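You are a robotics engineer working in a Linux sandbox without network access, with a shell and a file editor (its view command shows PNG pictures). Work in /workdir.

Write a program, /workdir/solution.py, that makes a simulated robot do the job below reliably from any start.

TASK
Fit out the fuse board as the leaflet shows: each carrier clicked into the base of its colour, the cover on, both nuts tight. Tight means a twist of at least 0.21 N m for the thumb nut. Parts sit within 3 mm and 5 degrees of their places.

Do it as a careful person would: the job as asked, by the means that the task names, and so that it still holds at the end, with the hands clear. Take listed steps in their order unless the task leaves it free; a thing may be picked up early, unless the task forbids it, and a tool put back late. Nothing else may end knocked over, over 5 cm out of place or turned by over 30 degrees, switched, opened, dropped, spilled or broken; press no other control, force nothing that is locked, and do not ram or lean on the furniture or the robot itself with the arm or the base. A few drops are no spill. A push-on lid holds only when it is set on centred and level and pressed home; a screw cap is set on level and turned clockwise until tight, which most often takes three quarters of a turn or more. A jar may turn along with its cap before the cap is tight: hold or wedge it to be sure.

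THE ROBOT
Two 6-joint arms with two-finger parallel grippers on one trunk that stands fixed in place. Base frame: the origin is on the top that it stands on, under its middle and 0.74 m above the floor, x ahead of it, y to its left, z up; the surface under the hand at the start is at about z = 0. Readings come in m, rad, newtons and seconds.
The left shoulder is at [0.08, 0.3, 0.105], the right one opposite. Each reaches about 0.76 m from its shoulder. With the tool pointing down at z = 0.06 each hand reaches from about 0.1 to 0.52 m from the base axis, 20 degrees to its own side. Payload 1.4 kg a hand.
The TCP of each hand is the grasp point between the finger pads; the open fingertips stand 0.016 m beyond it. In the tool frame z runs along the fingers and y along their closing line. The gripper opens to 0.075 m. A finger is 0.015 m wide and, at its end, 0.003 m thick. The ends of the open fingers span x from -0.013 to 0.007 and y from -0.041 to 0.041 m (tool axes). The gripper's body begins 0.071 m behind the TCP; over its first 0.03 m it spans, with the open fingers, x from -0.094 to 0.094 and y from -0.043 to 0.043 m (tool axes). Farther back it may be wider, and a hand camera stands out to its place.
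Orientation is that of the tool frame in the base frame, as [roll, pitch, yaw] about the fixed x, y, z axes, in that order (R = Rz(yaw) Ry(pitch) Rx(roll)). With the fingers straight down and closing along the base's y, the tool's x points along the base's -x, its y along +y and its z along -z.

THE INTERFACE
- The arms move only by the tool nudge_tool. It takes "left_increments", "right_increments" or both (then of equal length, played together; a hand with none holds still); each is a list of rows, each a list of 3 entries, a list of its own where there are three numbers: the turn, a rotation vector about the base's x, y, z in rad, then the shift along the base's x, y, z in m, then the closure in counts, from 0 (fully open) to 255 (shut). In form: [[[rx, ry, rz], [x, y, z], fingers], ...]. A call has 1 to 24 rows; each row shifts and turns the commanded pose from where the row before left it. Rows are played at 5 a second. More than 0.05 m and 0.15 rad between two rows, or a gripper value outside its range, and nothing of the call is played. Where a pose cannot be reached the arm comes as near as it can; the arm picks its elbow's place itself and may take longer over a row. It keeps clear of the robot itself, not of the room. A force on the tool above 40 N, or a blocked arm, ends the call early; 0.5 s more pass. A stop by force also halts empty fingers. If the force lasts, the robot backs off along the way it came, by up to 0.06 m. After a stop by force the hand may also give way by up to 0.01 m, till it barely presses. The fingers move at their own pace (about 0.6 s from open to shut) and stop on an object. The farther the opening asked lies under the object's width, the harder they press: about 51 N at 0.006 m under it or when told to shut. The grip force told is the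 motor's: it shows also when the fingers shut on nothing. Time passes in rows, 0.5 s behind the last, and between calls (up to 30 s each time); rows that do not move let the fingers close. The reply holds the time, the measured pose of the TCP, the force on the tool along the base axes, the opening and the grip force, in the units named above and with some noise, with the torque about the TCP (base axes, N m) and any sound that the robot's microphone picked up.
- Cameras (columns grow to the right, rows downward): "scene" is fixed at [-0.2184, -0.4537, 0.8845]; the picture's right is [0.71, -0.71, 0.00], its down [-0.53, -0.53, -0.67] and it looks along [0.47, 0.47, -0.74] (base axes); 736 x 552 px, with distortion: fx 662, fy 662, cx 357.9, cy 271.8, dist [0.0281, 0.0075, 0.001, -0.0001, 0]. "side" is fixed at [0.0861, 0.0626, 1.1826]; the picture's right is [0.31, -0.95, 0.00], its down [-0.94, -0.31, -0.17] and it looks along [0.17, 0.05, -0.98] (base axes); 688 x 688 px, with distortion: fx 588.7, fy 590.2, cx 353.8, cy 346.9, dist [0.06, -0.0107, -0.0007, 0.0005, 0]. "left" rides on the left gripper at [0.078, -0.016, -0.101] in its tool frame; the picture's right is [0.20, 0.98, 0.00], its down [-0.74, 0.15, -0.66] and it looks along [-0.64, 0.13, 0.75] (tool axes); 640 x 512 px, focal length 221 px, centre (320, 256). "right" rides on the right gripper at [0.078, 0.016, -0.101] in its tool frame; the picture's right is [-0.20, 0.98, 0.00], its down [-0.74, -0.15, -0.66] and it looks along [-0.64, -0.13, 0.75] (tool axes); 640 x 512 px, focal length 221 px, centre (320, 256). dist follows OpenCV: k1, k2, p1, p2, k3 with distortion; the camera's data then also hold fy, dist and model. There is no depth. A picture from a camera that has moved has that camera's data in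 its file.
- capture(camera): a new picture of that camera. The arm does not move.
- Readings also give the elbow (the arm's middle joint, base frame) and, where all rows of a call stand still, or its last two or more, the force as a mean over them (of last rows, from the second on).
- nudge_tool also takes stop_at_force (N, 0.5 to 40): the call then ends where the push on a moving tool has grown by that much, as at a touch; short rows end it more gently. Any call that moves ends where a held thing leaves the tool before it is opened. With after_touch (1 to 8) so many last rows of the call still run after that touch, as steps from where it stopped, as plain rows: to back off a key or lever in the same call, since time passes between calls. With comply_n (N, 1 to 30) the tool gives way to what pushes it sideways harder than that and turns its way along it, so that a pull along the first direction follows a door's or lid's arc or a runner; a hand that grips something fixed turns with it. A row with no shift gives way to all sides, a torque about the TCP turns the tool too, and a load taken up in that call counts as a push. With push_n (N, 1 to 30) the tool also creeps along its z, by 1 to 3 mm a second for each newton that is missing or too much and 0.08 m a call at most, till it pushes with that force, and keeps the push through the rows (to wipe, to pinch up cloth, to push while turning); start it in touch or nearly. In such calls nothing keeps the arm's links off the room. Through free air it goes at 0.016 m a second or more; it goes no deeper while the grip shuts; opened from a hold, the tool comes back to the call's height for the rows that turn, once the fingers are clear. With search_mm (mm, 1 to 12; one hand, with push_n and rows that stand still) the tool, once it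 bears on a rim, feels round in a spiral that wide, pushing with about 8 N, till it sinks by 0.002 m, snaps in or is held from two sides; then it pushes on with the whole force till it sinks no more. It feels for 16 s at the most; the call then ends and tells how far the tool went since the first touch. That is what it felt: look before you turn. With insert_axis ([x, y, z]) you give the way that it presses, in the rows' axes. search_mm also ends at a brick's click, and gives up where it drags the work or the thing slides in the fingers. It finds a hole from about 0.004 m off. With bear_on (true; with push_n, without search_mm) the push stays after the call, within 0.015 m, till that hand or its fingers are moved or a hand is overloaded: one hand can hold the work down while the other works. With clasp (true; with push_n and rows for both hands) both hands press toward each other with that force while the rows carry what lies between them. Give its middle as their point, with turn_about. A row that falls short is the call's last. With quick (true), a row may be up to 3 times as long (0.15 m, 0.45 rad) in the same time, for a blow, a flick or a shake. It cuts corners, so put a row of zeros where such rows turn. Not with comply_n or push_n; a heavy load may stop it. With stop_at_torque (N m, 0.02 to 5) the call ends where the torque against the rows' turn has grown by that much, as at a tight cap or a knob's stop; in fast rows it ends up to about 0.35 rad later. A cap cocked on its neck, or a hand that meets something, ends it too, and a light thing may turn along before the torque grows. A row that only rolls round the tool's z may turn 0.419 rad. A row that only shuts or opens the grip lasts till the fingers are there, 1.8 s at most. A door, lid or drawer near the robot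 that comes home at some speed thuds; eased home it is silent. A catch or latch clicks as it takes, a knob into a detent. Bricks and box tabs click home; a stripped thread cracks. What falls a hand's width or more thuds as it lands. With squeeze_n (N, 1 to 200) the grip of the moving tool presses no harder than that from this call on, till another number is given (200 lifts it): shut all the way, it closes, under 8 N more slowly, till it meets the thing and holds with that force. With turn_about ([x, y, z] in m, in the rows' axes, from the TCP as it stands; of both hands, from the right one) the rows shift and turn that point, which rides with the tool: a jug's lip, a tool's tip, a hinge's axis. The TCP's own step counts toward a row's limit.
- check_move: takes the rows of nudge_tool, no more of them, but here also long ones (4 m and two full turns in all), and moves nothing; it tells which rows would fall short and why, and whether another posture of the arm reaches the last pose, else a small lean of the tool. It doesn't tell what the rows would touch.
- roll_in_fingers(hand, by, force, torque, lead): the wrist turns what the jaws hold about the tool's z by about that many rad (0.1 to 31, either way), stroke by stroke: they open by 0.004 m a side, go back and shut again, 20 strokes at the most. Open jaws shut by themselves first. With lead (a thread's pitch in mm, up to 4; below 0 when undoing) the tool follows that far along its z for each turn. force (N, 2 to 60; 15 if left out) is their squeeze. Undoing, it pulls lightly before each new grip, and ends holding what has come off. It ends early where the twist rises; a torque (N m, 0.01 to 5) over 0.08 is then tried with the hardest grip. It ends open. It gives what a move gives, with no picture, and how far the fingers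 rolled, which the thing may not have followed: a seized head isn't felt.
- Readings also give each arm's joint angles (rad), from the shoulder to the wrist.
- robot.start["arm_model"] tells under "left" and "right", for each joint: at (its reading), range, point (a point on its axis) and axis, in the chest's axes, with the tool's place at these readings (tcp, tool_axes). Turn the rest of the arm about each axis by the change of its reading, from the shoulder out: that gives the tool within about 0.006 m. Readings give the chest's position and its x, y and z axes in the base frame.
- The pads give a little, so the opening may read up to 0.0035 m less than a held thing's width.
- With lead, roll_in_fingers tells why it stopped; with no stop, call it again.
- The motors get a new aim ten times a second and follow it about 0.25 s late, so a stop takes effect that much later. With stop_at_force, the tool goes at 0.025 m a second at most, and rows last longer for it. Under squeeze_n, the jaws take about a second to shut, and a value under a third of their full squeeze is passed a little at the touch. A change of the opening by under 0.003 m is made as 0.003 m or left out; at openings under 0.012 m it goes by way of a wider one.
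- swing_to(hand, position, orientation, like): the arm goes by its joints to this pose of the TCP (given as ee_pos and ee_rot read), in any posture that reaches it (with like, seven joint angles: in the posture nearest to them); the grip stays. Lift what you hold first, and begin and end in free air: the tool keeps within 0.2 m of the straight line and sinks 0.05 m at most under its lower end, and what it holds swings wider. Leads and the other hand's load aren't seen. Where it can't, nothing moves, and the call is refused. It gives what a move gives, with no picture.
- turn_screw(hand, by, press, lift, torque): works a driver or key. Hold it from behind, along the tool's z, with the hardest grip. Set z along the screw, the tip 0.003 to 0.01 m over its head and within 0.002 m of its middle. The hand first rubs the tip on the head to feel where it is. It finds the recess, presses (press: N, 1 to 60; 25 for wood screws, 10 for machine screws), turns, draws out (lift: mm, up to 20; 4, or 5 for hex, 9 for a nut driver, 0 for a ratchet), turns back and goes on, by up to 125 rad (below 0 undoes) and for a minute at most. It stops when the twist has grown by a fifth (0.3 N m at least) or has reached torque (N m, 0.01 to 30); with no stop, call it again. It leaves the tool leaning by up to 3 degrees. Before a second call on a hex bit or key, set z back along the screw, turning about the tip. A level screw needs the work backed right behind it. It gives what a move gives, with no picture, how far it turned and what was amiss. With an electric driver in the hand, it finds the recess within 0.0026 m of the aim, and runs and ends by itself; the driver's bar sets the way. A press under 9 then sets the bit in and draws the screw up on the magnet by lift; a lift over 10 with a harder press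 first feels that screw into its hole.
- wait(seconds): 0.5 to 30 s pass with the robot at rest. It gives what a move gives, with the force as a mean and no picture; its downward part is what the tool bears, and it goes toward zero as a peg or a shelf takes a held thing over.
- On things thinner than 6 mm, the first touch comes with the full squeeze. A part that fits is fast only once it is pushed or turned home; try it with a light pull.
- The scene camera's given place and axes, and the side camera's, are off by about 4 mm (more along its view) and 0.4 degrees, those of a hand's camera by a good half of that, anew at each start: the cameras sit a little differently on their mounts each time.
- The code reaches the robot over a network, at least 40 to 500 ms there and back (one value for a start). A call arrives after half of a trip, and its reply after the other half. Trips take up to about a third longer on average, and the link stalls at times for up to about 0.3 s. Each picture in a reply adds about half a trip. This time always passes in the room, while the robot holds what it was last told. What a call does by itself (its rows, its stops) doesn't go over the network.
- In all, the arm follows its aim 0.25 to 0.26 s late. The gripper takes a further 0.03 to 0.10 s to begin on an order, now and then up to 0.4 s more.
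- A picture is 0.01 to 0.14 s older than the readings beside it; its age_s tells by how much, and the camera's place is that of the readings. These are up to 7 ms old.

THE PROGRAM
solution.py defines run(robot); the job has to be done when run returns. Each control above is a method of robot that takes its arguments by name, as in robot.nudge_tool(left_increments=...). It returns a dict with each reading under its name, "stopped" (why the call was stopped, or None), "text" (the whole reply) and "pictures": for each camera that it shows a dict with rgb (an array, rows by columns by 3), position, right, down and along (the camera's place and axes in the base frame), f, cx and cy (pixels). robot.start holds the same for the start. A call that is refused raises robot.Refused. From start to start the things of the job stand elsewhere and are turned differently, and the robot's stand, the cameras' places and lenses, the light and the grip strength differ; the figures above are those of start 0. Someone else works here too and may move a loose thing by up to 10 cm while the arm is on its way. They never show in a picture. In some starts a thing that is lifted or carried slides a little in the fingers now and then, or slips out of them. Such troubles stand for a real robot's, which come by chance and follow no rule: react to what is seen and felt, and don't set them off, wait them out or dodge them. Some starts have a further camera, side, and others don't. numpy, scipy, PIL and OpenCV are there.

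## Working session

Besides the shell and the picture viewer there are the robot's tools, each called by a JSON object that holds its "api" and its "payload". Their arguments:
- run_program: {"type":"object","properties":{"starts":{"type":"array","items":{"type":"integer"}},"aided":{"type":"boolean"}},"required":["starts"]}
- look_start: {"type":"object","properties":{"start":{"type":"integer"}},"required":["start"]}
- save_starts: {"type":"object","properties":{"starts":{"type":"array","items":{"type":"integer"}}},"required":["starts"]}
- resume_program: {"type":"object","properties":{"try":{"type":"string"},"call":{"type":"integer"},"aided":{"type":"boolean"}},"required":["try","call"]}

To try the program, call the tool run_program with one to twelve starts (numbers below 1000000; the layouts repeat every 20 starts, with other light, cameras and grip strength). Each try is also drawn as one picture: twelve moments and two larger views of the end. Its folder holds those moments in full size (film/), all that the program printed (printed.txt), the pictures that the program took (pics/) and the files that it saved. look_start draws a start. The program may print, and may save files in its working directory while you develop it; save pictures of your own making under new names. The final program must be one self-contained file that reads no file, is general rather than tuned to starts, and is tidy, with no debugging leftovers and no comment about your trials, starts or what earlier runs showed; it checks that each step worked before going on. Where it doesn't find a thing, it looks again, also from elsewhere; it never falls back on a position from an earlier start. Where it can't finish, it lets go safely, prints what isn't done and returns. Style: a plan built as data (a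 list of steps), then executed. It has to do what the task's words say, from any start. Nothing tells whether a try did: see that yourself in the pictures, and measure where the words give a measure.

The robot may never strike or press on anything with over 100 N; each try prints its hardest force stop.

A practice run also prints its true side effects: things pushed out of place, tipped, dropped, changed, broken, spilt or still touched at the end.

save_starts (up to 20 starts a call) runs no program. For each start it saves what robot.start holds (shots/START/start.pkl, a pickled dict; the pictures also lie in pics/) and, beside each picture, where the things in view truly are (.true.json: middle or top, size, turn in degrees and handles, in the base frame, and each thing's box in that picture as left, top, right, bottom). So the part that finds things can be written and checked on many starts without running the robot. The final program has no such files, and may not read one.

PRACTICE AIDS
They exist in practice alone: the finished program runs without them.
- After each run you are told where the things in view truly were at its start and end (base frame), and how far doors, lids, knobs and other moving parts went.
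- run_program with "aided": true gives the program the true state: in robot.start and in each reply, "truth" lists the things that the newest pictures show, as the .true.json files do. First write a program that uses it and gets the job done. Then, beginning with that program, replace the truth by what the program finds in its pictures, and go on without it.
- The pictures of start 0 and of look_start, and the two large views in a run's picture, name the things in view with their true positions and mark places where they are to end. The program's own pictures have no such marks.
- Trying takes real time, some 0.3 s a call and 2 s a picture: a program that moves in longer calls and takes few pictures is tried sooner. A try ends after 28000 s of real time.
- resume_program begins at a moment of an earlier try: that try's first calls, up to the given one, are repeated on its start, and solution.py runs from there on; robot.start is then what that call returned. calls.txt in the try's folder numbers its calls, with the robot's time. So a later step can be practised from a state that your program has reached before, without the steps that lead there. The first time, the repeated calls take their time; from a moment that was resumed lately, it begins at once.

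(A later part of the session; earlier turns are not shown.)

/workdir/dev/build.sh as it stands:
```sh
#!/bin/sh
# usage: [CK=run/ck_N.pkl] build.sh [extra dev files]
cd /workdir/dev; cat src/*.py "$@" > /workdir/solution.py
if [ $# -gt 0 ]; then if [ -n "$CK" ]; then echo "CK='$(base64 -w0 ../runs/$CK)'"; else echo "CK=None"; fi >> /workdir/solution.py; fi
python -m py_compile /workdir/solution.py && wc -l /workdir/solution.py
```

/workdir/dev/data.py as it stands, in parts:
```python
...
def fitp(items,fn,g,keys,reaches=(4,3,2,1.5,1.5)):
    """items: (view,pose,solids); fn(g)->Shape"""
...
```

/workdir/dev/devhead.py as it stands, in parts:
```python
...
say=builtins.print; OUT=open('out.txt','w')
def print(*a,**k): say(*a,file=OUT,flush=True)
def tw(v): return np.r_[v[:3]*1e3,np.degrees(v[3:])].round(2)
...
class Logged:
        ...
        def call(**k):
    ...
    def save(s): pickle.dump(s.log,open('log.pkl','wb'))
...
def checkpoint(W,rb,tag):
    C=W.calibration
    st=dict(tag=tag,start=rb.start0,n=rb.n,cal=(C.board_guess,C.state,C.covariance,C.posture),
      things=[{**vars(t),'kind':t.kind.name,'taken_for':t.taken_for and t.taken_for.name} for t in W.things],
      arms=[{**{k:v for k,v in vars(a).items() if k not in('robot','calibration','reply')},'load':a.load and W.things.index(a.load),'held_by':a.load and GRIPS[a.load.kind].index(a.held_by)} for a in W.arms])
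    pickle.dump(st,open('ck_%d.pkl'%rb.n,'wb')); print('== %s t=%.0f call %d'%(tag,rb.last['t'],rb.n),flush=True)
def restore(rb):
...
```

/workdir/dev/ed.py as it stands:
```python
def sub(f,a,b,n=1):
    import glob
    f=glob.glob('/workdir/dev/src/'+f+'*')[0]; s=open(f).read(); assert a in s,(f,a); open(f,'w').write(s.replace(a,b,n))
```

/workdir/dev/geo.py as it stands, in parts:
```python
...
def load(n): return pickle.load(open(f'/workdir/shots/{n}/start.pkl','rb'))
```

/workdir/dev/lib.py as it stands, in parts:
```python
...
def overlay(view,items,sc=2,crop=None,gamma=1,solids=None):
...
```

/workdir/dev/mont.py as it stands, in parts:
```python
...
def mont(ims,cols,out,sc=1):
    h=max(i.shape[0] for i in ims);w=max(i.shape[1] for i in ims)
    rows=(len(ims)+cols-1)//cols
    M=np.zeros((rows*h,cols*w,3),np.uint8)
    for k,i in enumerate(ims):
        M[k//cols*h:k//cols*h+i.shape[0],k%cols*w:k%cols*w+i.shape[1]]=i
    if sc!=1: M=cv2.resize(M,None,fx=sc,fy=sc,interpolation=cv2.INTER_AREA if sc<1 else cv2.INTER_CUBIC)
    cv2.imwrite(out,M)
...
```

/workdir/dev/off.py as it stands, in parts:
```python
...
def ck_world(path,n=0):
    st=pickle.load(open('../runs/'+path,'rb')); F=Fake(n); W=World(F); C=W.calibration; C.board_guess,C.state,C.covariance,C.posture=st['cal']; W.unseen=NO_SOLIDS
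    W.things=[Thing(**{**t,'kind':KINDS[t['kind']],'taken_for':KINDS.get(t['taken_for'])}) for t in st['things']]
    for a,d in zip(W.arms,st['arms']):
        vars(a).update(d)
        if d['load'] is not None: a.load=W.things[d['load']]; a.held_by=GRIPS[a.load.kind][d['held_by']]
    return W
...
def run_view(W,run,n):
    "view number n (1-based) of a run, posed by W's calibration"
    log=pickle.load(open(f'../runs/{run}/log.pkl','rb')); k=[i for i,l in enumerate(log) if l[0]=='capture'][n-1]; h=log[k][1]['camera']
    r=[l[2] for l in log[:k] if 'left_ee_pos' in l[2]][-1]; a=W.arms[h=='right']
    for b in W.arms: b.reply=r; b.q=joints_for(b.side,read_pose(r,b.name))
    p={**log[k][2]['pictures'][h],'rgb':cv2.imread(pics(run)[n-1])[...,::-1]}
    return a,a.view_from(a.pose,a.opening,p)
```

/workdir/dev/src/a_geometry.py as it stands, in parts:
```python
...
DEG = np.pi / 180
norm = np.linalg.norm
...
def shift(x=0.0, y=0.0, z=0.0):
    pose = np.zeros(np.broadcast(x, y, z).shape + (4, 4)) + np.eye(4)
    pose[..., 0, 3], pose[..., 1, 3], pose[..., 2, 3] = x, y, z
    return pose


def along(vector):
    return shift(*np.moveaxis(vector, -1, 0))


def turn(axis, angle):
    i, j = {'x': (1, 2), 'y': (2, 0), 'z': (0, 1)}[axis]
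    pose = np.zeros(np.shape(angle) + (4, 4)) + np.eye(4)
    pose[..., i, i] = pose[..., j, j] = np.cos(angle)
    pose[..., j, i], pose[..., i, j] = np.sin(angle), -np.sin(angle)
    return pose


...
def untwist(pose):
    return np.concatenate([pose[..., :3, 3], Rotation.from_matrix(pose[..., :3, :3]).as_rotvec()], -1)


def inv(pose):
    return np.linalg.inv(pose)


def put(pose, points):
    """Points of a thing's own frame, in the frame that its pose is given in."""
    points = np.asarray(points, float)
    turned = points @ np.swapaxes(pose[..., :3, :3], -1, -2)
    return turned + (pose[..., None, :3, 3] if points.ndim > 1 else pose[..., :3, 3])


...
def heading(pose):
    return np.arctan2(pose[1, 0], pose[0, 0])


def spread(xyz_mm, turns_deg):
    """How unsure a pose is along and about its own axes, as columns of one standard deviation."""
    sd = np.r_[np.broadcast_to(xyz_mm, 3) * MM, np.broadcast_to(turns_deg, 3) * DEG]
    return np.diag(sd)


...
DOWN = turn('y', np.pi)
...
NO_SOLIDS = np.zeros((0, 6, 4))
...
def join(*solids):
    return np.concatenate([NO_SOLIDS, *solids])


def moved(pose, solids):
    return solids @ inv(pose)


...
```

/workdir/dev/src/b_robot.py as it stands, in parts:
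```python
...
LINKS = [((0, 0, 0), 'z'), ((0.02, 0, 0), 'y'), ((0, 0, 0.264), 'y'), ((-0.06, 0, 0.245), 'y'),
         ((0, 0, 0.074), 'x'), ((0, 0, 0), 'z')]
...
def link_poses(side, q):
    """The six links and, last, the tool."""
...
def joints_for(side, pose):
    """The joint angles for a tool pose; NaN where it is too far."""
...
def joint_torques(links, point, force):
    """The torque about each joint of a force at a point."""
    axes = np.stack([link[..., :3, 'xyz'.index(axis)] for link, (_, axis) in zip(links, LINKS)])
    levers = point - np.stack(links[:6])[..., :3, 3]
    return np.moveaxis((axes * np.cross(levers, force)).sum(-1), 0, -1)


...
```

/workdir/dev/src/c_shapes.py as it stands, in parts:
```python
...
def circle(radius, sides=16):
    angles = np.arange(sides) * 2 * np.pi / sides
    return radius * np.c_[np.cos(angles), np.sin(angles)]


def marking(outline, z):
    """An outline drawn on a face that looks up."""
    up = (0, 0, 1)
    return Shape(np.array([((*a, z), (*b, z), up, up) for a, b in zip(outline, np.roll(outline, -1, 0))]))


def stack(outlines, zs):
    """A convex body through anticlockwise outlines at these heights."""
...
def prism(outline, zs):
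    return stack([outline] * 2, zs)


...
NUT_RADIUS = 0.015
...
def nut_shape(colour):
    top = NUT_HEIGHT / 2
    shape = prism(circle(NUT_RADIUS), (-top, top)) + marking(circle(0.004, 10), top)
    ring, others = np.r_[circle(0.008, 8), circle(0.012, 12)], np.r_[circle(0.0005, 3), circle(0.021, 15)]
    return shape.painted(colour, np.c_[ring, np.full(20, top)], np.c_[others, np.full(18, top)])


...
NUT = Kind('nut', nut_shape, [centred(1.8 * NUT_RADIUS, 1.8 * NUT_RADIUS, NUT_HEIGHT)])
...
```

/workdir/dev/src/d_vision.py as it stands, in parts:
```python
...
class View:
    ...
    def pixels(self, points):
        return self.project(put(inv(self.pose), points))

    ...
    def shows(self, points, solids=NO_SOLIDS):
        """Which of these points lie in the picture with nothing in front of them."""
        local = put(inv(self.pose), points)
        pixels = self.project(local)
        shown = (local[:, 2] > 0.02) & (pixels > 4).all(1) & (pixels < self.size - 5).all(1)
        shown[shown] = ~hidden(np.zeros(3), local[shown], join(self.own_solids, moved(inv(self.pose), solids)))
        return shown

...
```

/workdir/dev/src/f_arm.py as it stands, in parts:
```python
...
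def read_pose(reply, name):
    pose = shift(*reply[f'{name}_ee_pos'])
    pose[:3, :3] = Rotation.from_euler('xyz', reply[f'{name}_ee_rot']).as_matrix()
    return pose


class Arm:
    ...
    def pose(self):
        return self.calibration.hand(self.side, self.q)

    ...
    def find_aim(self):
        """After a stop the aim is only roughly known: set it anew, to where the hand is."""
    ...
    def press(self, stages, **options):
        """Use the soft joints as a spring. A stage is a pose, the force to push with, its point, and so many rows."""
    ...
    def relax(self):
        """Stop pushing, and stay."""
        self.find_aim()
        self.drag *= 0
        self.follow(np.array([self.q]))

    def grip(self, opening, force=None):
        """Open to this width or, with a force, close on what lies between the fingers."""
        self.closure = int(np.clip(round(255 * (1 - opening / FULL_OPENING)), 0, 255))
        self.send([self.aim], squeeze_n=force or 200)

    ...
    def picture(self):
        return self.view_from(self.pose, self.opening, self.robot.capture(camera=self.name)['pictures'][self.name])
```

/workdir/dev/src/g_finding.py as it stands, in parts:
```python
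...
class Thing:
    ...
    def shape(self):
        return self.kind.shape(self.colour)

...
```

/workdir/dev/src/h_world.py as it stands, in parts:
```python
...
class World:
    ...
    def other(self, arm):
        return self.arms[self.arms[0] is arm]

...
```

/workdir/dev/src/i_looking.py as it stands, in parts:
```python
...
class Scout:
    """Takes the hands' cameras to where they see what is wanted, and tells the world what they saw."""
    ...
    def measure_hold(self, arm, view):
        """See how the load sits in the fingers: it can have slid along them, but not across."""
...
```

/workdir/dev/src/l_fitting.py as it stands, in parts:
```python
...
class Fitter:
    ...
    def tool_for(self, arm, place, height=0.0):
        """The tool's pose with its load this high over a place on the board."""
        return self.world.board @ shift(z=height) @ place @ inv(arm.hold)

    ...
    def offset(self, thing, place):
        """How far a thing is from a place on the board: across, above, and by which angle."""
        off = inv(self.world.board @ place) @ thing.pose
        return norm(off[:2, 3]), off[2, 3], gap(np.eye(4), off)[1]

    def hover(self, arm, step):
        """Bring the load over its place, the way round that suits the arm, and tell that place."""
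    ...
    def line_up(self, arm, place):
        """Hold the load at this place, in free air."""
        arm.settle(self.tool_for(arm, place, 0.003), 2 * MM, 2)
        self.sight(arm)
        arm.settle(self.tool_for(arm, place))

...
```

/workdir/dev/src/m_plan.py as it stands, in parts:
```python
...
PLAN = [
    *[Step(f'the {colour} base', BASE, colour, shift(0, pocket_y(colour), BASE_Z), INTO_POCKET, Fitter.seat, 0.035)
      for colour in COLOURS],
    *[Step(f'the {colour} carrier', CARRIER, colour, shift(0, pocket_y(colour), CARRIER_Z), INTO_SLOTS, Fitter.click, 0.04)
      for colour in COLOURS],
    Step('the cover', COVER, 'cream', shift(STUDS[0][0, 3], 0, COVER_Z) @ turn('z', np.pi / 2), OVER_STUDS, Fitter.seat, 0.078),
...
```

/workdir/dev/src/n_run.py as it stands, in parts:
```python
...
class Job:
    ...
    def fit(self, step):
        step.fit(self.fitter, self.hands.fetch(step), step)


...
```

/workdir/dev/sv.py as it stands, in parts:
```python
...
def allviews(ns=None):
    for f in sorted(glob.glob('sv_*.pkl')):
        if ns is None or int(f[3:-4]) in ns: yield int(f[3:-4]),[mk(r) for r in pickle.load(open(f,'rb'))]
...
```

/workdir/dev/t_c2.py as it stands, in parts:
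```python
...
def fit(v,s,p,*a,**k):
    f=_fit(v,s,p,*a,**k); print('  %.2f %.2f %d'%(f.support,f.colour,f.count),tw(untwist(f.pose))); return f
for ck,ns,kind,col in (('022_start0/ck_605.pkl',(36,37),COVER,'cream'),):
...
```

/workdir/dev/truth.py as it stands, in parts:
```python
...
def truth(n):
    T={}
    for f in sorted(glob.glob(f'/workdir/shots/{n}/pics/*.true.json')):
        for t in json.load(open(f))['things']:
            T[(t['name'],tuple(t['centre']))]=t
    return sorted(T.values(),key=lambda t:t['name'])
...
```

```bash
cd /workdir/dev && cat > t_r.py <<'E'
exec(open('off.py').read())
W=ck_world('025_start0/ck_654.pkl'); L,R=W.arms; ims=[]
for n in (2,3,4):
    a,v=run_view(W,'025_start0',n); S=NUT.shape('brass'); nominal=a.pose@inv(L.held_by.tool)
    it=[(S,nominal,(0,255,0)),(S,a.pose@L.hold,(0,0,255))] if n>2 else []
    ims+=[overlay(v,[],6,(v.pixels(nominal[:3,3])-(0,20*(n==2)),(50,40)),.7),overlay(v,it,6,(v.pixels(nominal[:3,3]),(50,40)),.7)]
mont(ims,2,'o.png',1)
E
python t_r.py
```

```text
(no output)
```

View /workdir/dev/o.png

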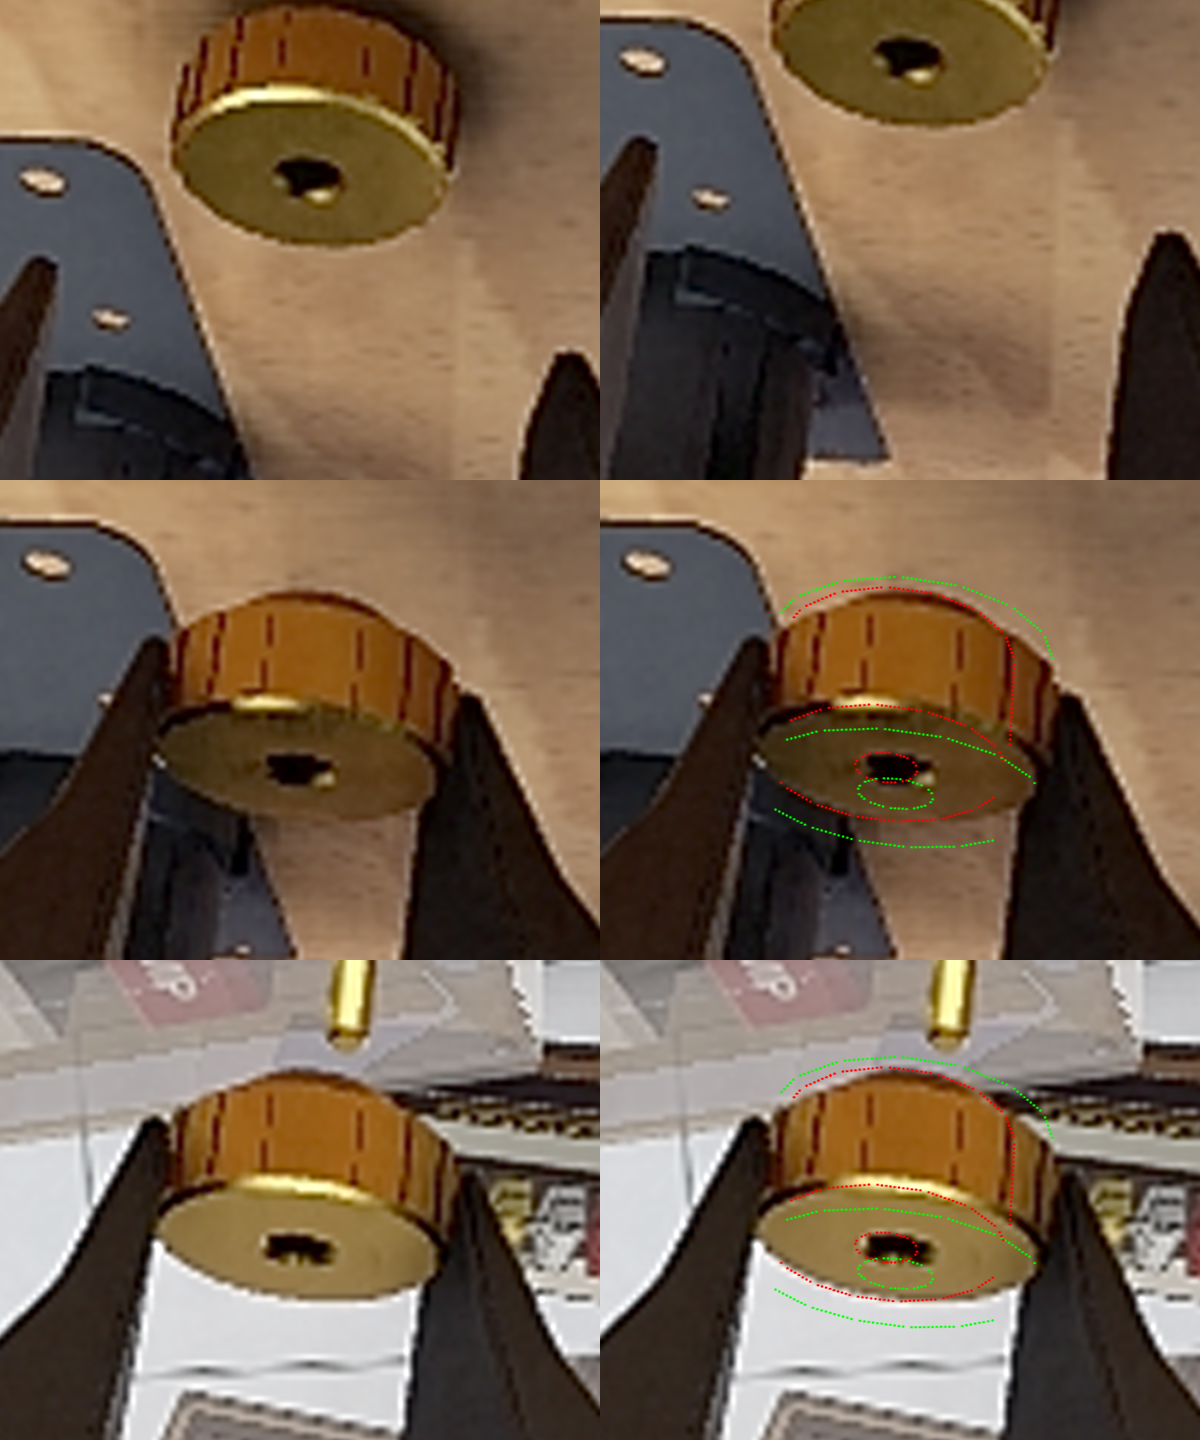

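```bash
cd /workdir/dev && cat > t_r.py <<'E'
exec(open('off.py').read()); exec(open('sv.py').read())
W=ck_world('025_start0/ck_654.pkl'); L,R=W.arms; ims=[]
def mkn(g):
    s=prism(circle(g['r'],24),(g['z0'],g['z1']))+prism(circle(g['rc'],16),(g['zb'],g['z0']))+marking(circle(g['rh'],10),g['z1']); return s
g=dict(r=.0149,z0=-.003,z1=.008,rc=.009,zb=-.008,rh=.0035)
V=[]
for n in (1,2,3,4):
    a,v=run_view(W,'025_start0',n); V.append((v,a.pose@shift(-.002,0,0)@inv(L.held_by.tool) if n>2 else shift(.1271,-.1803,.0104)))
cand=[]
for n,vs in allviews():
  for t in TR.truth(n%20):
    if 'nut' in t['name']:
      P=shift(*t['centre'])
      for v in vs:
        d=v.pose[:3,3]-P[:3,3]
        if norm(d)<.33 and v.shows(put(P,NUT.points),v.screens).all(): cand.append((d[2]/norm(d),v,P))
cand.sort(key=first); print(len(cand),[round(c[0],2) for c in cand[:8]])
S=mkn(g)
V=[(v,fit(v,S,P,spread(2.5,(1,1,.01)),search=True).pose) for v,P in V]
for it in range(4):
    g,(E,res,w)=fitp([(v,P,NO_SOLIDS) for v,P in V],mkn,g,['z0','rc','rh'],(2,1.5)); S=mkn(g)
    F=[(v,fit(v,S,P,spread(1,(1,1,.01)),search=False)) for v,P in V]; V=[(v,f.pose) for v,f in F]; print([round(f.support,2) for v,f in F])
print(tw(untwist(inv(L.pose)@V[-1][1]@L.held_by.tool)))
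for v,P in V[1:]: ims+=[overlay(v,[(S,P,(0,255,0))],6,(v.pixels(P[:3,3]),(40,35)),.7)]
for _,v,P in cand[:3]: ims+=[overlay(v,[],12,(v.pixels(P[:3,3]),(20,17.5)),.7)]
mont(ims,3,'o.png',1)
E
python t_r.py
```

```text
Traceback (most recent call last):
  File "/workdir/dev/t_r.py", line 2, in <module>
    W=ck_world('025_start0/ck_654.pkl'); L,R=W.arms; ims=[]
  File "<string>", line 9, in ck_world
KeyError: Kind(name='nut', shape=<functools._lru_cache_wrapper object at 0x7f240fb37060>, boxes=[[(-0.0135, 0.0135), (-0.0135, 0.0135), (-0.008, 0.008)]], marks=None)
```

View /workdir/dev/o.png

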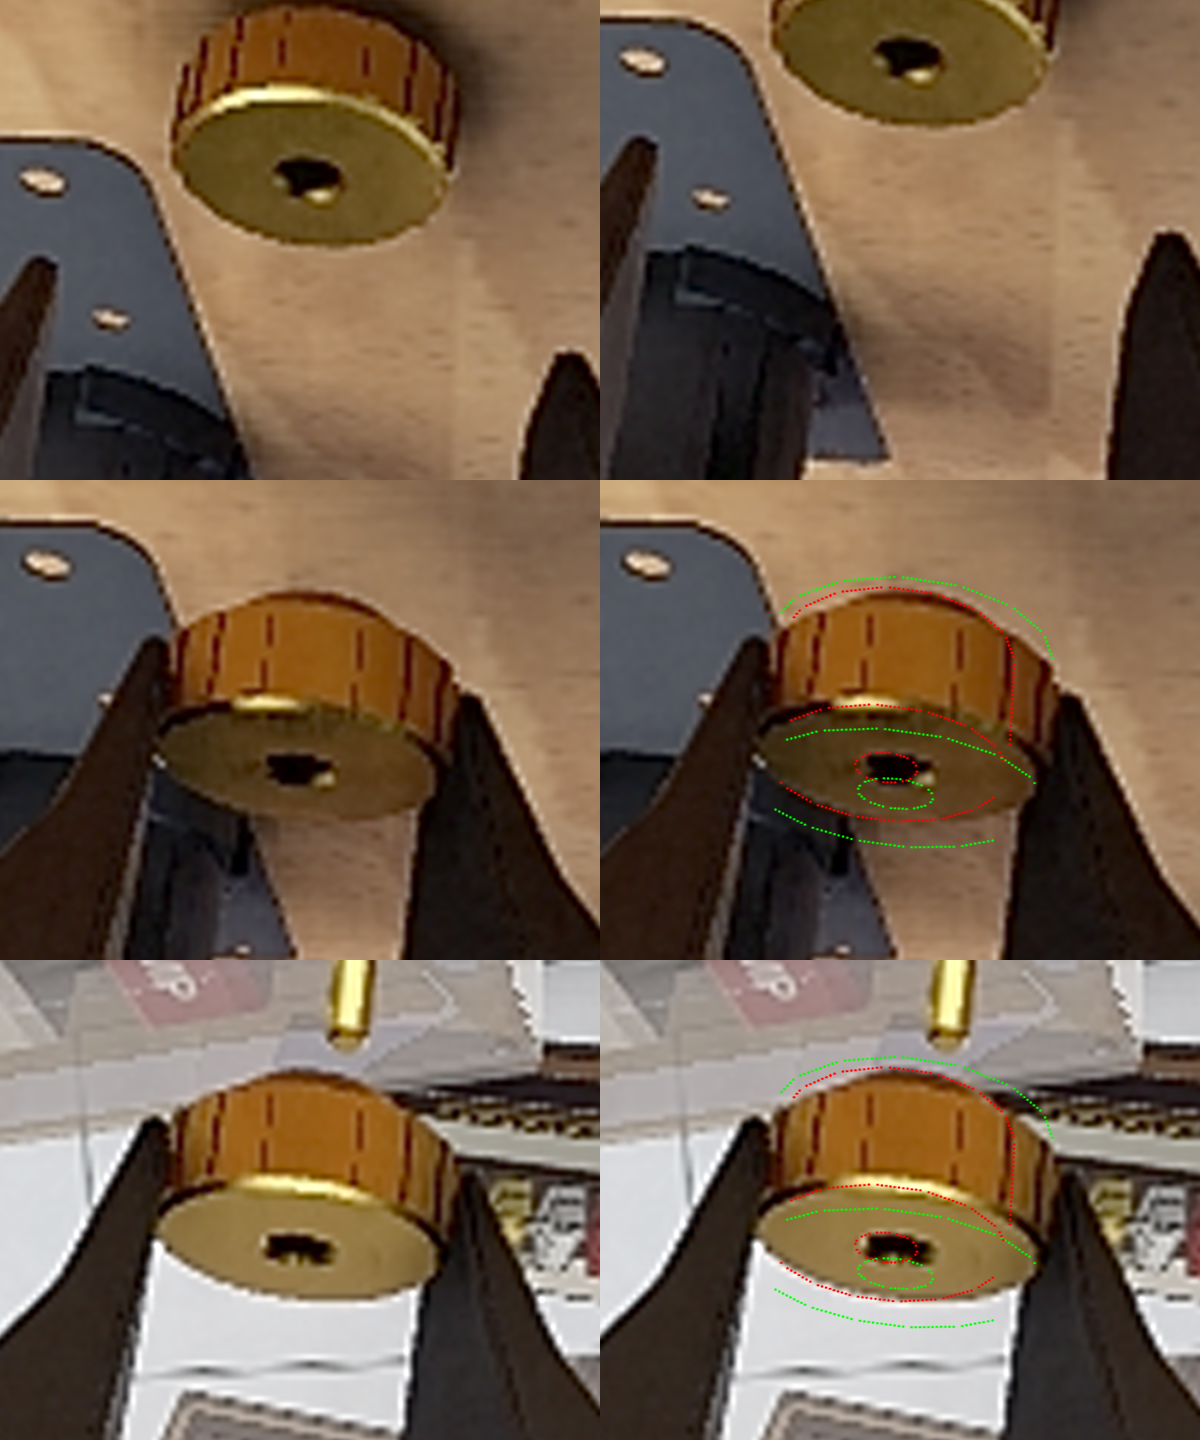

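```bash
cd /workdir/dev && sed -i "1s/.*/exec(open('sv.py').read()); exec(open('off.py').read())/" t_r.py && python t_r.py && python -c "
import cv2; im=cv2.imread('o.png'); print(im.shape)"
```

```text
54 [np.float64(0.59), np.float64(0.69), np.float64(0.7), np.float64(0.71), np.float64(0.72), np.float64(0.72), np.float64(0.77), np.float64(0.78)]
{'z0': -2.87, 'rc': 9.11, 'rh': 3.61} med res 0.32 n 212
[np.float64(0.81), np.float64(0.75), np.float64(0.82), np.float64(0.85)]
{'z0': -2.82, 'rc': 9.06, 'rh': 3.63} med res 0.3 n 213
[np.float64(0.81), np.float64(0.75), np.float64(0.83), np.float64(0.83)]
{'z0': -2.8, 'rc': 9.06, 'rh': 3.65} med res 0.3 n 214
[np.float64(0.79), np.float64(0.73), np.float64(0.84), np.float64(0.83)]
{'z0': -2.78, 'rc': 9.04, 'rh': 3.65} med res 0.3 n 214
[np.float64(0.79), np.float64(0.74), np.float64(0.83), np.float64(0.83)]
[ 1.45 -0.26  1.49 -0.43  2.21  0.25]
(840, 1440, 3)
```

View /workdir/dev/o.png

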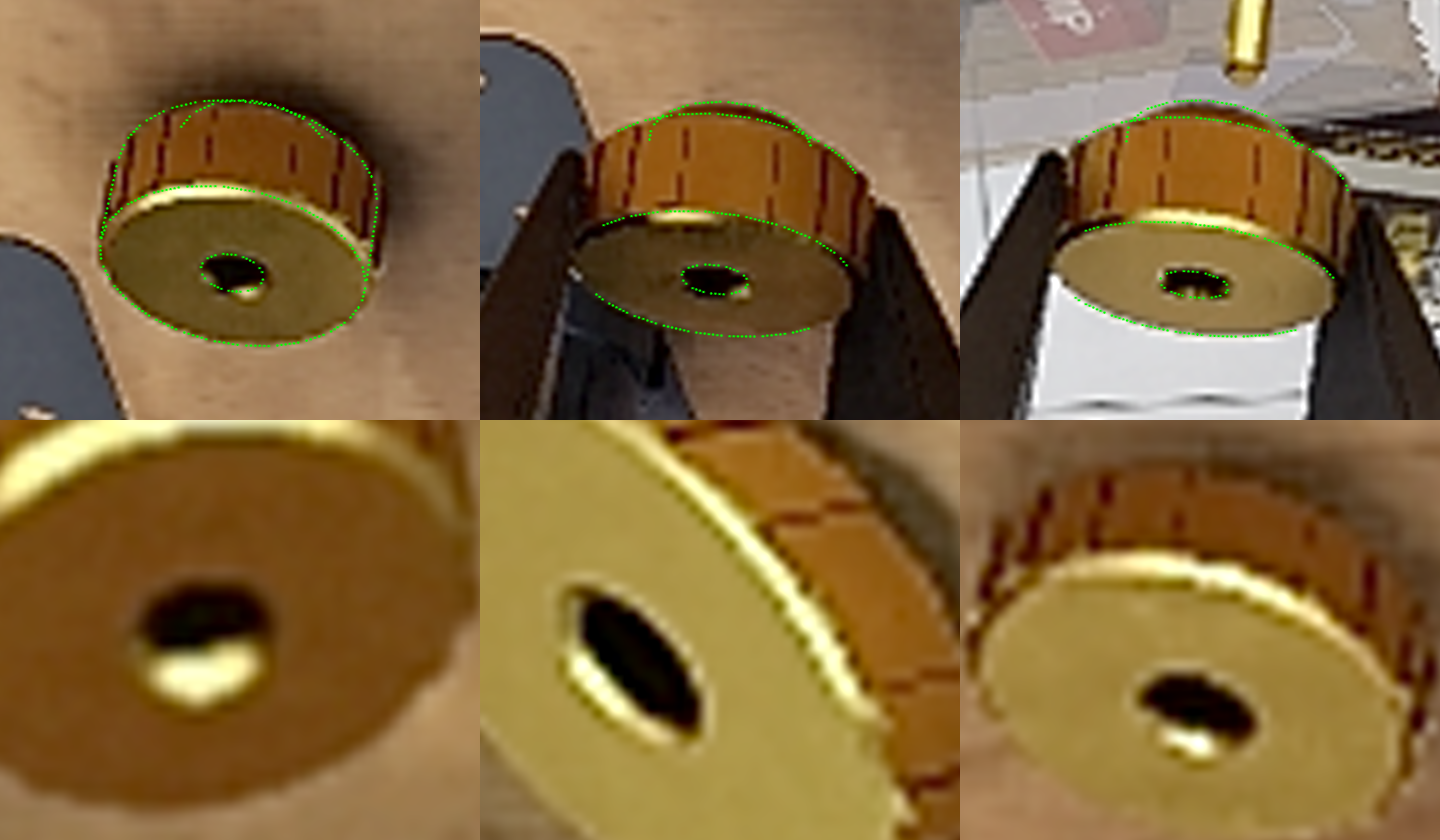

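```bash
cd /workdir/dev && python - <<'E'
from ed import sub
sub('c_',"""    shape = prism(circle(NUT_RADIUS), (-top, top)) + marking(circle(0.004, 10), top)
""","""    knurl = stack([circle(NUT_RADIUS - bevel, 24) for bevel in (0, 0, 0.001)], (-0.0028, top - 0.001, top))
    knurl.solids = join(*[moved(turn('z', angle * DEG), knurl.solids) for angle in (0, 30, 60)])
    shape = knurl + prism(circle(0.009), (-top, -0.0028)) + marking(circle(0.0036, 10), top)
""")
sub('c_',"""def nut_shape(colour):
""","""def nut_shape(colour):
    \"\"\"A knurled disc on a collar.\"\"\"
""")
sub('d_',"(face[:, 2] == 0) & (other[:, 2] == 0)","(abs(face[:, 2] - other[:, 2]) < 0.01) & (face[:, 2] < 0.99)")
E
cat > t_r.py <<'E'
exec(open('off.py').read())
W=ck_world('025_start0/ck_654.pkl'); L,R=W.arms; ims=[]; S=Scout(W)
_fit=fit
def fit(v,s,p,*a,**k):
    f=_fit(v,s,p,*a,**k); print('  %.2f %.2f %d'%(f.support,f.colour,f.count),tw(untwist(inv(L.pose)@f.pose@L.held_by.tool))); return f
for n in (3,4):
    a,v=run_view(W,'025_start0',n); L.hold=inv(L.held_by.tool); S.measure_hold(L,v)
    ims+=[overlay(v,[(L.load.shape,L.load.pose,(0,255,0))],6,(v.pixels(L.load.pose[:3,3]),(40,35)),.7)]
print(put(inv(W.board),L.load.pose[:3,3]))
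mont(ims,3,'o.png',1)
E
python t_r.py
```

```text
  0.81 0.68 63 [ 1.61 -0.05  1.29 -0.33  0.76  0.16]
  0.83 0.69 62 [ 1.68 -0.08  1.14 -0.33  1.1   0.17]
  0.82 0.69 62 [ 1.67 -0.07  1.15 -0.3   1.11  0.15]
  0.85 0.54 62 [ 1.5  -0.11  1.5  -0.19  0.84  0.06]
  0.85 0.58 63 [ 1.54 -0.11  1.51 -0.25  0.94  0.11]
  0.85 0.58 63 [ 1.56 -0.11  1.48 -0.26  0.97  0.11]
[-0.0236  0.1394  0.1444]
```

```bash
cd /workdir/dev && cat > s5.py <<'E'

def tn(name='thumb nut'):
    T=RB.truth['things'] if isinstance(RB.truth,dict) else RB.truth
    return ' '.join('%s y%s t%s'%(t['centre'],t['yaw'],t['tilt']) for t in T if t['name']==name and t['centre'][2]>.05)
def state(W,arm,tag,pic=True):
    if pic: arm.picture()
    r=arm.reply; q=joints_for(arm.side,arm.aim); qm=joints_for(arm.side,read_pose(r,arm.name))
    print(tag,RB.n,'est',(put(inv(W.board),(arm.pose@arm.hold)[:3,3])*1e3).round(1),'yaw %.1f'%(heading(arm.pose@DOWN)/DEG),'F',r[arm.name+'_contact_force'],'T',r[arm.name+'_ft_torque'],'w%.1f g%s'%(arm.opening*1e3,r[arm.name+'_gripper_force']),'lag',((q-qm)/DEG).round(1),tn() if pic else '')
def swing(W,arm,tool,c,a0,a1,step=7,push=0,**o):
    angles=np.linspace(a0,a1,int(abs(a1-a0)/step)+2)[1:]*DEG
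    poses=along(c)@turn('z',angles)@along(-c)@tool
    return arm.press([(p,(0,0,-push),c,1) for p in poses],**o)
def run(robot):
    global RB
    RB=rb=Logged(robot)
    try:
        W,tag=restore(rb); J=Job(W); F=J.fitter; st=PLAN[13]; arm=W.arms[0]; arm.hold=inv(arm.held_by.tool)
        place=F.hover(arm,st); state(W,arm,'hover')
        F.line_up(arm,shift(z=.021)@place); state(W,arm,'lined'); checkpoint(W,rb,'lined')
        for h,f in ((.017,1),(.015,3),(.012,5)):
            tool=F.tool_for(arm,place,h); c=put(W.board,place[:3,3])
            arm.press([(tool,(0,0,-f),c,4)]); state(W,arm,'down')
        tool=shift(z=F.offset(arm.load,place)[1])@F.tool_for(arm,place)
        swing(W,arm,tool,c,0,-35,push=3); state(W,arm,'turned')
        for k in range(3):
            arm.relax(); arm.grip(.038); state(W,arm,'open')
            swing(W,arm,tool,c,-35,35); state(W,arm,'back',False)
            arm.grip(0,15); state(W,arm,'shut',False)
            swing(W,arm,tool,c,35,-35,push=2); state(W,arm,'turned')
    except Exception as e: print(traceback.format_exc()); say(repr(e))
    finally: rb.save()
E
CK=025_start0/ck_654.pkl ./build.sh devhead.py spy.py s5.py
```

```text
2228 /workdir/solution.py
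```

{"api": "resume_program", "payload": {"try": "025_start0", "call": 654, "aided": true}}

```text
start 0: the program ran to its end; ended at 1016 s after 39 calls; force stops 0; side effects: none; picture: runs/026_start0/film.png
truly, at the start (base frame, m): fuse base middle [0.328, 0.2, 0.012], turned -174.0 degrees; fuse base middle [0.317, 0.031, 0.012], turned 106.0 degrees; fuse base middle [0.258, 0.14, 0.012], turned 115.0 degrees; fuse base middle [0.465, 0.286, 0.012], turned 13.0 degrees; fuse base middle [0.227, 0.194, 0.012], turned 94.0 degrees; fuse base middle [0.263, 0.279, 0.012], turned 80.0 degrees; fuse cover middle [0.346, 0.507, 0.032], turned 164.0 degrees; fuse carrier middle [0.189, -0.115, 0.011], turned 2.0 degrees; fuse carrier middle [0.313, -0.052, 0.011], turned -38.0 degrees; fuse carrier middle [0.225, -0.043, 0.011], turned 3.0 degrees; fuse carrier middle [0.184, 0.104, 0.011], turned 55.0 degrees; fuse carrier middle [0.354, -0.403, 0.011], turned 87.0 degrees; fuse carrier middle [0.139, -0.042, 0.011], turned -41.0 degrees; thumb nut middle [0.191, -0.318, 0.008], turned 20.0 degrees; thumb nut middle [0.121, -0.183, 0.008], turned 101.0 degrees; carrier holder middle [0.375, -0.235, 0.01], turned -90.0 degrees
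truly, at the end (base frame, m): fuse base middle [0.483, 0.147, 0.044], turned -90.0 degrees; fuse base middle [0.483, 0.109, 0.044], turned 90.0 degrees; fuse base middle [0.483, 0.07, 0.044], turned 90.0 degrees; fuse base middle [0.483, 0.031, 0.044], turned 90.0 degrees; fuse base middle [0.483, -0.008, 0.044], turned 90.0 degrees; fuse base middle [0.483, -0.047, 0.044], turned 90.0 degrees; fuse cover middle [0.482, 0.051, 0.075], turned 90.0 degrees; fuse carrier middle [0.483, 0.148, 0.062], turned -90.0 degrees; fuse carrier middle [0.483, 0.109, 0.062], turned -90.0 degrees; fuse carrier middle [0.483, 0.07, 0.062], turned -91.0 degrees; fuse carrier middle [0.483, 0.031, 0.062], turned 90.0 degrees; fuse carrier middle [0.483, -0.008, 0.062], turned -90.0 degrees; fuse carrier middle [0.483, -0.047, 0.062], turned 90.0 degrees; thumb nut middle [0.191, -0.318, 0.008], turned 20.0 degrees; thumb nut middle [0.483, 0.182, 0.102], turned 126.0 degrees; leaflet middle [0.668, 0.072, 0.133], turned -91.0 degrees
```

```bash
cd /workdir/dev && cut -c1-220 ../runs/026_start0/out.txt
```

```text
  meas 656#1 bf1 83/86/86 hold [ 1.29 -0.27  1.92  0.12  0.47 -0.08] w29.0 rel [ -1.7 130.6 130. ] b nut [0.481, 0.181, 0.13] y162.0 t2
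hover 657 est [ -1.7 130.6 130. ] yaw -43.8 F [-2.2, -0.1, 0.0] T [0.01, 0.06, 0.03] w29.0 g50.8 lag [ 0.6 -0.4  2.2 -2.4  0.7  0.8] [0.481, 0.181, 0.13] y162.0 t2
  meas 660#3 bf1 87/87/87 hold [ 1.11 -0.1   2.2   0.32  0.59 -0.23] w29.0 rel [  0.2 130.9 120. ] b nut [0.482, 0.182, 0.121] y162.0 t1
lined 664 est [ -0.5 132.3 117.3] yaw -44.2 F [4.1, -0.6, 0.7] T [-0.04, 0.13, -0.02] w29.0 g50.5 lag [ 0.1 -1.8  2.2 -2.5 -0.7  0.6] [0.481, 0.183, 0.118] y162.0 t1
== lined t=977 call 664
down 666 est [ -1.3 133.3 114.1] yaw -44.2 F [0.7, 0.3, 0.2] T [-0.05, 0.02, -0.01] w29.0 g51.0 lag [ 0.1 -1.3  2.2 -2.2 -0.6  0.7] [0.48, 0.184, 0.115] y162.0 t1
down 668 est [ -1.6 132.7 113.5] yaw -44.6 F [1.6, 0.4, 4.4] T [-0.03, 0.06, -0.01] w29.0 g50.4 lag [ 0.1 -0.3  2.4 -1.1 -0.6  0.5] [0.48, 0.183, 0.115] y162.0 t1
down 670 est [ -1.9 132.7 112.9] yaw -44.6 F [-0.9, 0.9, 6.3] T [0.01, -0.09, -0.01] w29.0 g51.0 lag [ 0.2  1.2  3.2 -0.6 -0.6  0.4] [0.48, 0.183, 0.115] y162.0 t1
  offs 2.7 16.4 0.3
turned 672 est [  0.  132.2 107.1] yaw -79.0 F [-6.5, 0.0, -4.1] T [0.05, -0.04, 0.06] w29.0 g50.9 lag [ 0.6 -0.7  2.1 -1.   0.1  0.7] [0.483, 0.183, 0.109] y127.0 t1
open 675 est [  1.  131.4 109.9] yaw -79.0 F [-2.8, 0.5, -1.4] T [-0.03, -0.01, -0.03] w38.0 g0.0 lag [ 0.3 -1.   1.8 -1.4 -0.1  0.4] [0.483, 0.182, 0.102] y126.0 t0
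back 676 est [  1.  129.6 116.5] yaw -9.6 F [3.0, -0.1, 2.0] T [-0.01, 0.05, -0.02] w38.0 g0.0 lag [ 0.  -0.9  1.3 -0.9 -0.9 -0. ] 
shut 677 est [  0.5 130.  116.1] yaw -9.2 F [0.6, -0.6, -0.8] T [0.0, 0.03, 0.02] w0.0 g4.2 lag [ 0.2 -1.   1.4 -1.2 -0.4  0.5] 
turned 679 est [ -0.4 132.2 112.4] yaw -79.1 F [-6.4, -0.4, -2.9] T [0.02, -0.05, 0.04] w0.0 g4.5 lag [ 0.7 -0.4  2.  -1.3  0.6  1. ] [0.483, 0.182, 0.102] y126.0 t0
open 682 est [  2.1 131.1 117.7] yaw -79.4 F [-1.0, -0.2, -0.6] T [-0.01, -0.03, 0.03] w38.0 g0.0 lag [ 0.3 -0.9  2.1 -1.3 -0.1  0.5] [0.483, 0.182, 0.102] y126.0 t0
back 683 est [  1.1 129.5 115.7] yaw -9.6 F [-0.2, 0.8, -1.4] T [-0.03, -0.01, -0.08] w38.0 g0.0 lag [ 0.1 -1.   1.3 -0.9 -0.8  0. ] 
shut 684 est [  0.9 129.6 116.2] yaw -9.1 F [-0.1, 0.2, -0.5] T [0.01, 0.02, 0.01] w0.0 g10.0 lag [ 0.1 -0.9  1.4 -1.  -0.6  0.5] 
turned 686 est [  0.3 132.5 112.4] yaw -79.0 F [-5.0, 0.6, -2.6] T [0.02, -0.04, 0.02] w0.0 g9.6 lag [ 0.6 -0.2  1.7 -0.9  0.5  1.1] [0.483, 0.182, 0.102] y126.0 t0
open 689 est [  3.  131.4 117.9] yaw -79.3 F [-1.9, 0.0, -2.4] T [-0.06, -0.02, 0.01] w38.0 g0.0 lag [ 0.3 -1.   2.3 -1.4 -0.1  0.4] [0.483, 0.182, 0.102] y126.0 t0
back 690 est [  1.5 130.  115.5] yaw -9.3 F [2.3, 0.4, -0.3] T [-0.04, -0.02, -0.08] w38.0 g0.1 lag [-0.  -1.3  1.7 -1.2 -0.7  0.2] 
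shut 691 est [  1.6 130.2 115.7] yaw -9.1 F [1.1, -1.3, -0.1] T [-0.01, -0.03, 0.02] w0.0 g7.5 lag [ 0.  -1.2  1.7 -1.2 -0.6  0.4] 
turned 693 est [  0.4 132.2 111.5] yaw -79.1 F [-5.0, -0.4, -3.5] T [0.05, -0.09, 0.04] w0.0 g7.7 lag [ 0.7 -0.3  1.7 -0.8  0.6  1. ] [0.483, 0.182, 0.102] y126.0 t0
```

```bash
cd /workdir/dev && python - <<'E'
s=open('s5.py').read()
s=s[:s.index('def run(robot)')]
open('s5h.py','w').write(s)
open('s5.py','w').write('''
def run(robot):
    global RB
    RB=rb=Logged(robot)
    try:
        W,tag=restore(rb); J=Job(W); F=J.fitter; st=PLAN[13]; arm=W.arms[0]; arm.aim_known=False; arm.closure=126; rb.n=675
        place=st.place@turn('z',75*DEG); c=put(W.board,place[:3,3]); tool=shift(z=.002)@F.tool_for(arm,place)
        arm.call('wait',seconds=.5); arm.find_aim(); arm.told=np.array([arm.q,np.zeros(6)])
        a=-35
        for k in range(14):
            swing(W,arm,tool,c,a,35); state(W,arm,'back',False)
            arm.grip(0,15); state(W,arm,'shut',False)
            ok=swing(W,arm,tool,c,35,-35,push=1,step=5,stop_at_torque=.12); state(W,arm,'turned')
            if not ok: arm.call('wait',seconds=1); state(W,arm,'wait'); break
            arm.grip(.038)
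    except Exception as e: print(traceback.format_exc()); say(repr(e))
    finally: rb.save()
''')
E
CK=026_start0/ck_664.pkl ./build.sh devhead.py spy.py s5h.py s5.py
```

```text
2226 /workdir/solution.py
```

{"api": "resume_program", "payload": {"try": "026_start0", "call": 675, "aided": true}}

```text
start 0: the program ran to its end; ended at 1146 s after 72 calls; force stops 0; side effects: none; picture: runs/027_start0/film.png
truly, at the start (base frame, m): fuse base middle [0.328, 0.2, 0.012], turned -174.0 degrees; fuse base middle [0.317, 0.031, 0.012], turned 106.0 degrees; fuse base middle [0.258, 0.14, 0.012], turned 115.0 degrees; fuse base middle [0.465, 0.286, 0.012], turned 13.0 degrees; fuse base middle [0.227, 0.194, 0.012], turned 94.0 degrees; fuse base middle [0.263, 0.279, 0.012], turned 80.0 degrees; fuse cover middle [0.346, 0.507, 0.032], turned 164.0 degrees; fuse carrier middle [0.189, -0.115, 0.011], turned 2.0 degrees; fuse carrier middle [0.313, -0.052, 0.011], turned -38.0 degrees; fuse carrier middle [0.225, -0.043, 0.011], turned 3.0 degrees; fuse carrier middle [0.184, 0.104, 0.011], turned 55.0 degrees; fuse carrier middle [0.354, -0.403, 0.011], turned 87.0 degrees; fuse carrier middle [0.139, -0.042, 0.011], turned -41.0 degrees; thumb nut middle [0.191, -0.318, 0.008], turned 20.0 degrees; thumb nut middle [0.121, -0.183, 0.008], turned 101.0 degrees; carrier holder middle [0.375, -0.235, 0.01], turned -90.0 degrees
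truly, at the end (base frame, m): fuse base middle [0.483, 0.147, 0.044], turned -90.0 degrees; fuse base middle [0.483, 0.109, 0.044], turned 90.0 degrees; fuse base middle [0.483, 0.07, 0.044], turned 90.0 degrees; fuse base middle [0.483, 0.031, 0.044], turned 90.0 degrees; fuse base middle [0.483, -0.008, 0.044], turned 90.0 degrees; fuse base middle [0.483, -0.047, 0.044], turned 90.0 degrees; fuse cover middle [0.482, 0.051, 0.075], turned 90.0 degrees; fuse carrier middle [0.483, 0.148, 0.062], turned -90.0 degrees; fuse carrier middle [0.483, 0.109, 0.062], turned -90.0 degrees; fuse carrier middle [0.483, 0.07, 0.062], turned -91.0 degrees; fuse carrier middle [0.483, 0.031, 0.062], turned 90.0 degrees; fuse carrier middle [0.483, -0.008, 0.062], turned -90.0 degrees; fuse carrier middle [0.483, -0.047, 0.062], turned 90.0 degrees; thumb nut middle [0.191, -0.318, 0.008], turned 20.0 degrees; thumb nut middle [0.483, 0.182, 0.099], turned -109.0 degrees; leaflet middle [0.668, 0.072, 0.133], turned -91.0 degrees
```

```bash
cd /workdir/dev && cut -c1-250 ../runs/027_start0/out.txt | awk 'NR<10 || !/^(back|shut)/'
```

```text
back 678 est [  0.8 132.8  99.7] yaw 5.0 F [-3.0, 2.0, -2.9] T [-0.07, -0.07, -0.09] w38.0 g0.2 lag [-0.2  0.6 -0.9  1.  -0.5 -0.6] 
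shut 679 est [  1.  132.6  99.8] yaw 5.3 F [-3.3, 1.4, -0.1] T [-0.05, -0.08, -0.05] w29.4 g13.6 lag [-0.2  0.6 -0.9  1.  -0.6 -0.4] 
turned 681 est [  0.4 132.6  99.7] yaw -64.6 F [-1.2, -1.5, -0.7] T [0.04, 0.05, 0.09] w29.4 g13.4 lag [ 0.3  1.  -0.7  1.1  0.2  0.9] [0.483, 0.182, 0.102] y58.0 t0
back 683 est [  1.5 132.9 102.1] yaw 5.1 F [-3.4, 1.8, -1.9] T [-0.07, -0.05, -0.05] w38.4 g0.0 lag [-0.3  0.6 -0.3  0.6 -0.9 -0.7] 
shut 684 est [  1.8 132.3 101.1] yaw 5.3 F [-1.1, 1.4, 0.0] T [-0.05, -0.02, -0.04] w29.2 g13.8 lag [-0.2  0.3 -0.1  0.4 -0.6 -0.4] 
turned 686 est [  0.4 131.9 100.6] yaw -64.5 F [-6.7, -1.5, 0.8] T [0.05, -0.03, 0.11] w29.2 g14.1 lag [ 0.2  0.7 -0.1  0.6 -0.1  0.9] [0.483, 0.182, 0.102] y-12.0 t0
back 688 est [  0.9 133.1 101.2] yaw 5.1 F [-3.4, 1.0, -1.2] T [-0.04, 0.0, -0.06] w38.4 g0.0 lag [-0.3  0.9 -1.   1.1 -0.8 -0.7] 
shut 689 est [  1.  132.7 100.1] yaw 5.2 F [-1.7, 0.5, -0.1] T [-0.03, -0.02, -0.1] w28.8 g12.1 lag [-0.2  0.7 -1.   1.2 -0.6 -0.5] 
turned 691 est [  0.2 132.4  99.7] yaw -64.8 F [-4.2, -0.9, 0.6] T [0.0, 0.1, 0.12] w28.8 g12.0 lag [ 0.2  0.9 -0.5  0.9 -0.1  0.5] [0.483, 0.182, 0.101] y-80.0 t0
turned 696 est [  0.3 132.7 100.6] yaw -64.7 F [-4.2, -0.1, 0.0] T [0.05, -0.07, 0.06] w29.2 g13.3 lag [ 0.1  0.8 -0.2  0.5 -0.4  0.5] [0.483, 0.182, 0.101] y-148.0 t0
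turned 701 est [  0.7 131.7 100.5] yaw -65.0 F [-5.6, -0.9, 0.2] T [0.06, -0.04, 0.1] w29.4 g13.7 lag [ 0.2  0.7 -0.1  0.6 -0.4  0.4] [0.483, 0.182, 0.101] y143.0 t0
turned 706 est [  0.7 131.2 100.7] yaw -64.4 F [-2.1, -1.8, 0.4] T [-0.01, -0.01, 0.05] w28.8 g11.9 lag [ 0.2  1.  -0.6  1.2 -0.4  1. ] [0.483, 0.182, 0.101] y72.0 t0
turned 711 est [  0.4 132.1 100.3] yaw -64.7 F [-6.1, 0.0, 0.2] T [-0.02, -0.08, 0.08] w28.8 g11.3 lag [ 0.2  0.4  0.3  0.1 -0.2  0.5] [0.483, 0.182, 0.101] y9.0 t0
turned 716 est [  0.8 131.6  99.2] yaw -64.6 F [-4.9, 0.4, 0.0] T [0.03, -0.08, 0.11] w29.2 g13.2 lag [ 0.3  0.3  0.3  0.3 -0.2  0.6] [0.483, 0.182, 0.101] y-58.0 t0
turned 721 est [  0.8 131.3 100.3] yaw -64.6 F [-4.1, -0.6, -0.5] T [-0.02, 0.01, 0.04] w29.4 g13.2 lag [ 0.2  0.8 -0.3  0.9 -0.4  0.8] [0.483, 0.182, 0.1] y-127.0 t0
turned 726 est [  0.7 131.6  99.2] yaw -64.3 F [-3.8, -1.3, 0.5] T [-0.01, 0.05, 0.08] w28.8 g11.4 lag [ 0.3  0.4  0.1  0.5 -0.2  0.9] [0.483, 0.182, 0.1] y161.0 t0
turned 731 est [  0.7 131.8  99.9] yaw -64.9 F [0.0, -2.6, 0.4] T [0.04, -0.03, 0.08] w28.8 g11.8 lag [ 0.2  0.5  0.1  0.4 -0.3  0.4] [0.483, 0.182, 0.1] y98.0 t0
turned 736 est [  1.2 130.8  99.6] yaw -64.8 F [-3.8, -1.1, 0.4] T [0.03, -0.01, 0.1] w29.2 g13.3 lag [ 0.1  0.4  0.   0.6 -0.7  0.5] [0.483, 0.182, 0.1] y30.0 t0
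turned 741 est [  1.4 130.4  99.1] yaw -64.6 F [-5.7, -0.4, -0.2] T [-0.01, 0.05, 0.1] w29.4 g9.6 lag [ 0.2  0.1  0.5  0.3 -0.7  0.5] [0.483, 0.182, 0.1] y-39.0 t0
turned 746 est [  1.4 130.3  98.8] yaw -64.6 F [-2.8, -1.3, -0.3] T [0.01, 0.04, 0.02] w28.8 g13.5 lag [ 0.2  0.2  0.2  0.6 -0.7  0.6] [0.483, 0.182, 0.099] y-109.0 t0
```

```bash
cd /workdir/dev && tail -2 ../runs/027_start0/calls.txt | cut -c1-150; cat > s5.py <<'E'

def twist_now(arm):
    q=joints_for(arm.side,arm.aim); qm=joints_for(arm.side,read_pose(arm.reply,arm.name)); links=link_poses(arm.side,qm); c=(links[-1]@arm.hold)[:3,3]
    Jt=np.c_[np.array([joint_torques(links,c,e) for e in np.eye(3)]).T,np.array([l[:3,'xyz'.index(ax)] for l,(_,ax) in zip(links,LINKS)])]
    return np.linalg.solve(Jt,(q-qm)*arm.STIFFNESS).round(2)
def run(robot):
    global RB
    RB=rb=Logged(robot)
    try:
        W,tag=restore(rb); J=Job(W); F=J.fitter; st=PLAN[13]; arm=W.arms[0]; arm.aim_known=False; arm.closure=126; rb.n=747; arm.bias*=0
        place=st.place@turn('z',75*DEG); c=put(W.board,place[:3,3]); tool=shift(z=.002)@F.tool_for(arm,place)
        arm.call('wait',seconds=.5); arm.find_aim(); arm.told=np.array([arm.q,np.zeros(6)])
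        for k in range(14):
            swing(W,arm,tool,c,-40,45,step=8)
            arm.grip(0,15)
            ok=swing(W,arm,tool,c,45,-45,push=1,step=6,stop_at_torque=.12); state(W,arm,'turned'); print('    ',twist_now(arm))
            if not ok: arm.call('wait',seconds=1); state(W,arm,'wait'); break
            arm.grip(.038)
    except Exception as e: print(traceback.format_exc()); say(repr(e))
    finally: rb.save()
E
CK=026_start0/ck_664.pkl ./build.sh devhead.py spy.py s5h.py s5.py
```

```text
746 1144.9 s capture
747 1146.0 s nudge_tool
2229 /workdir/solution.py
```

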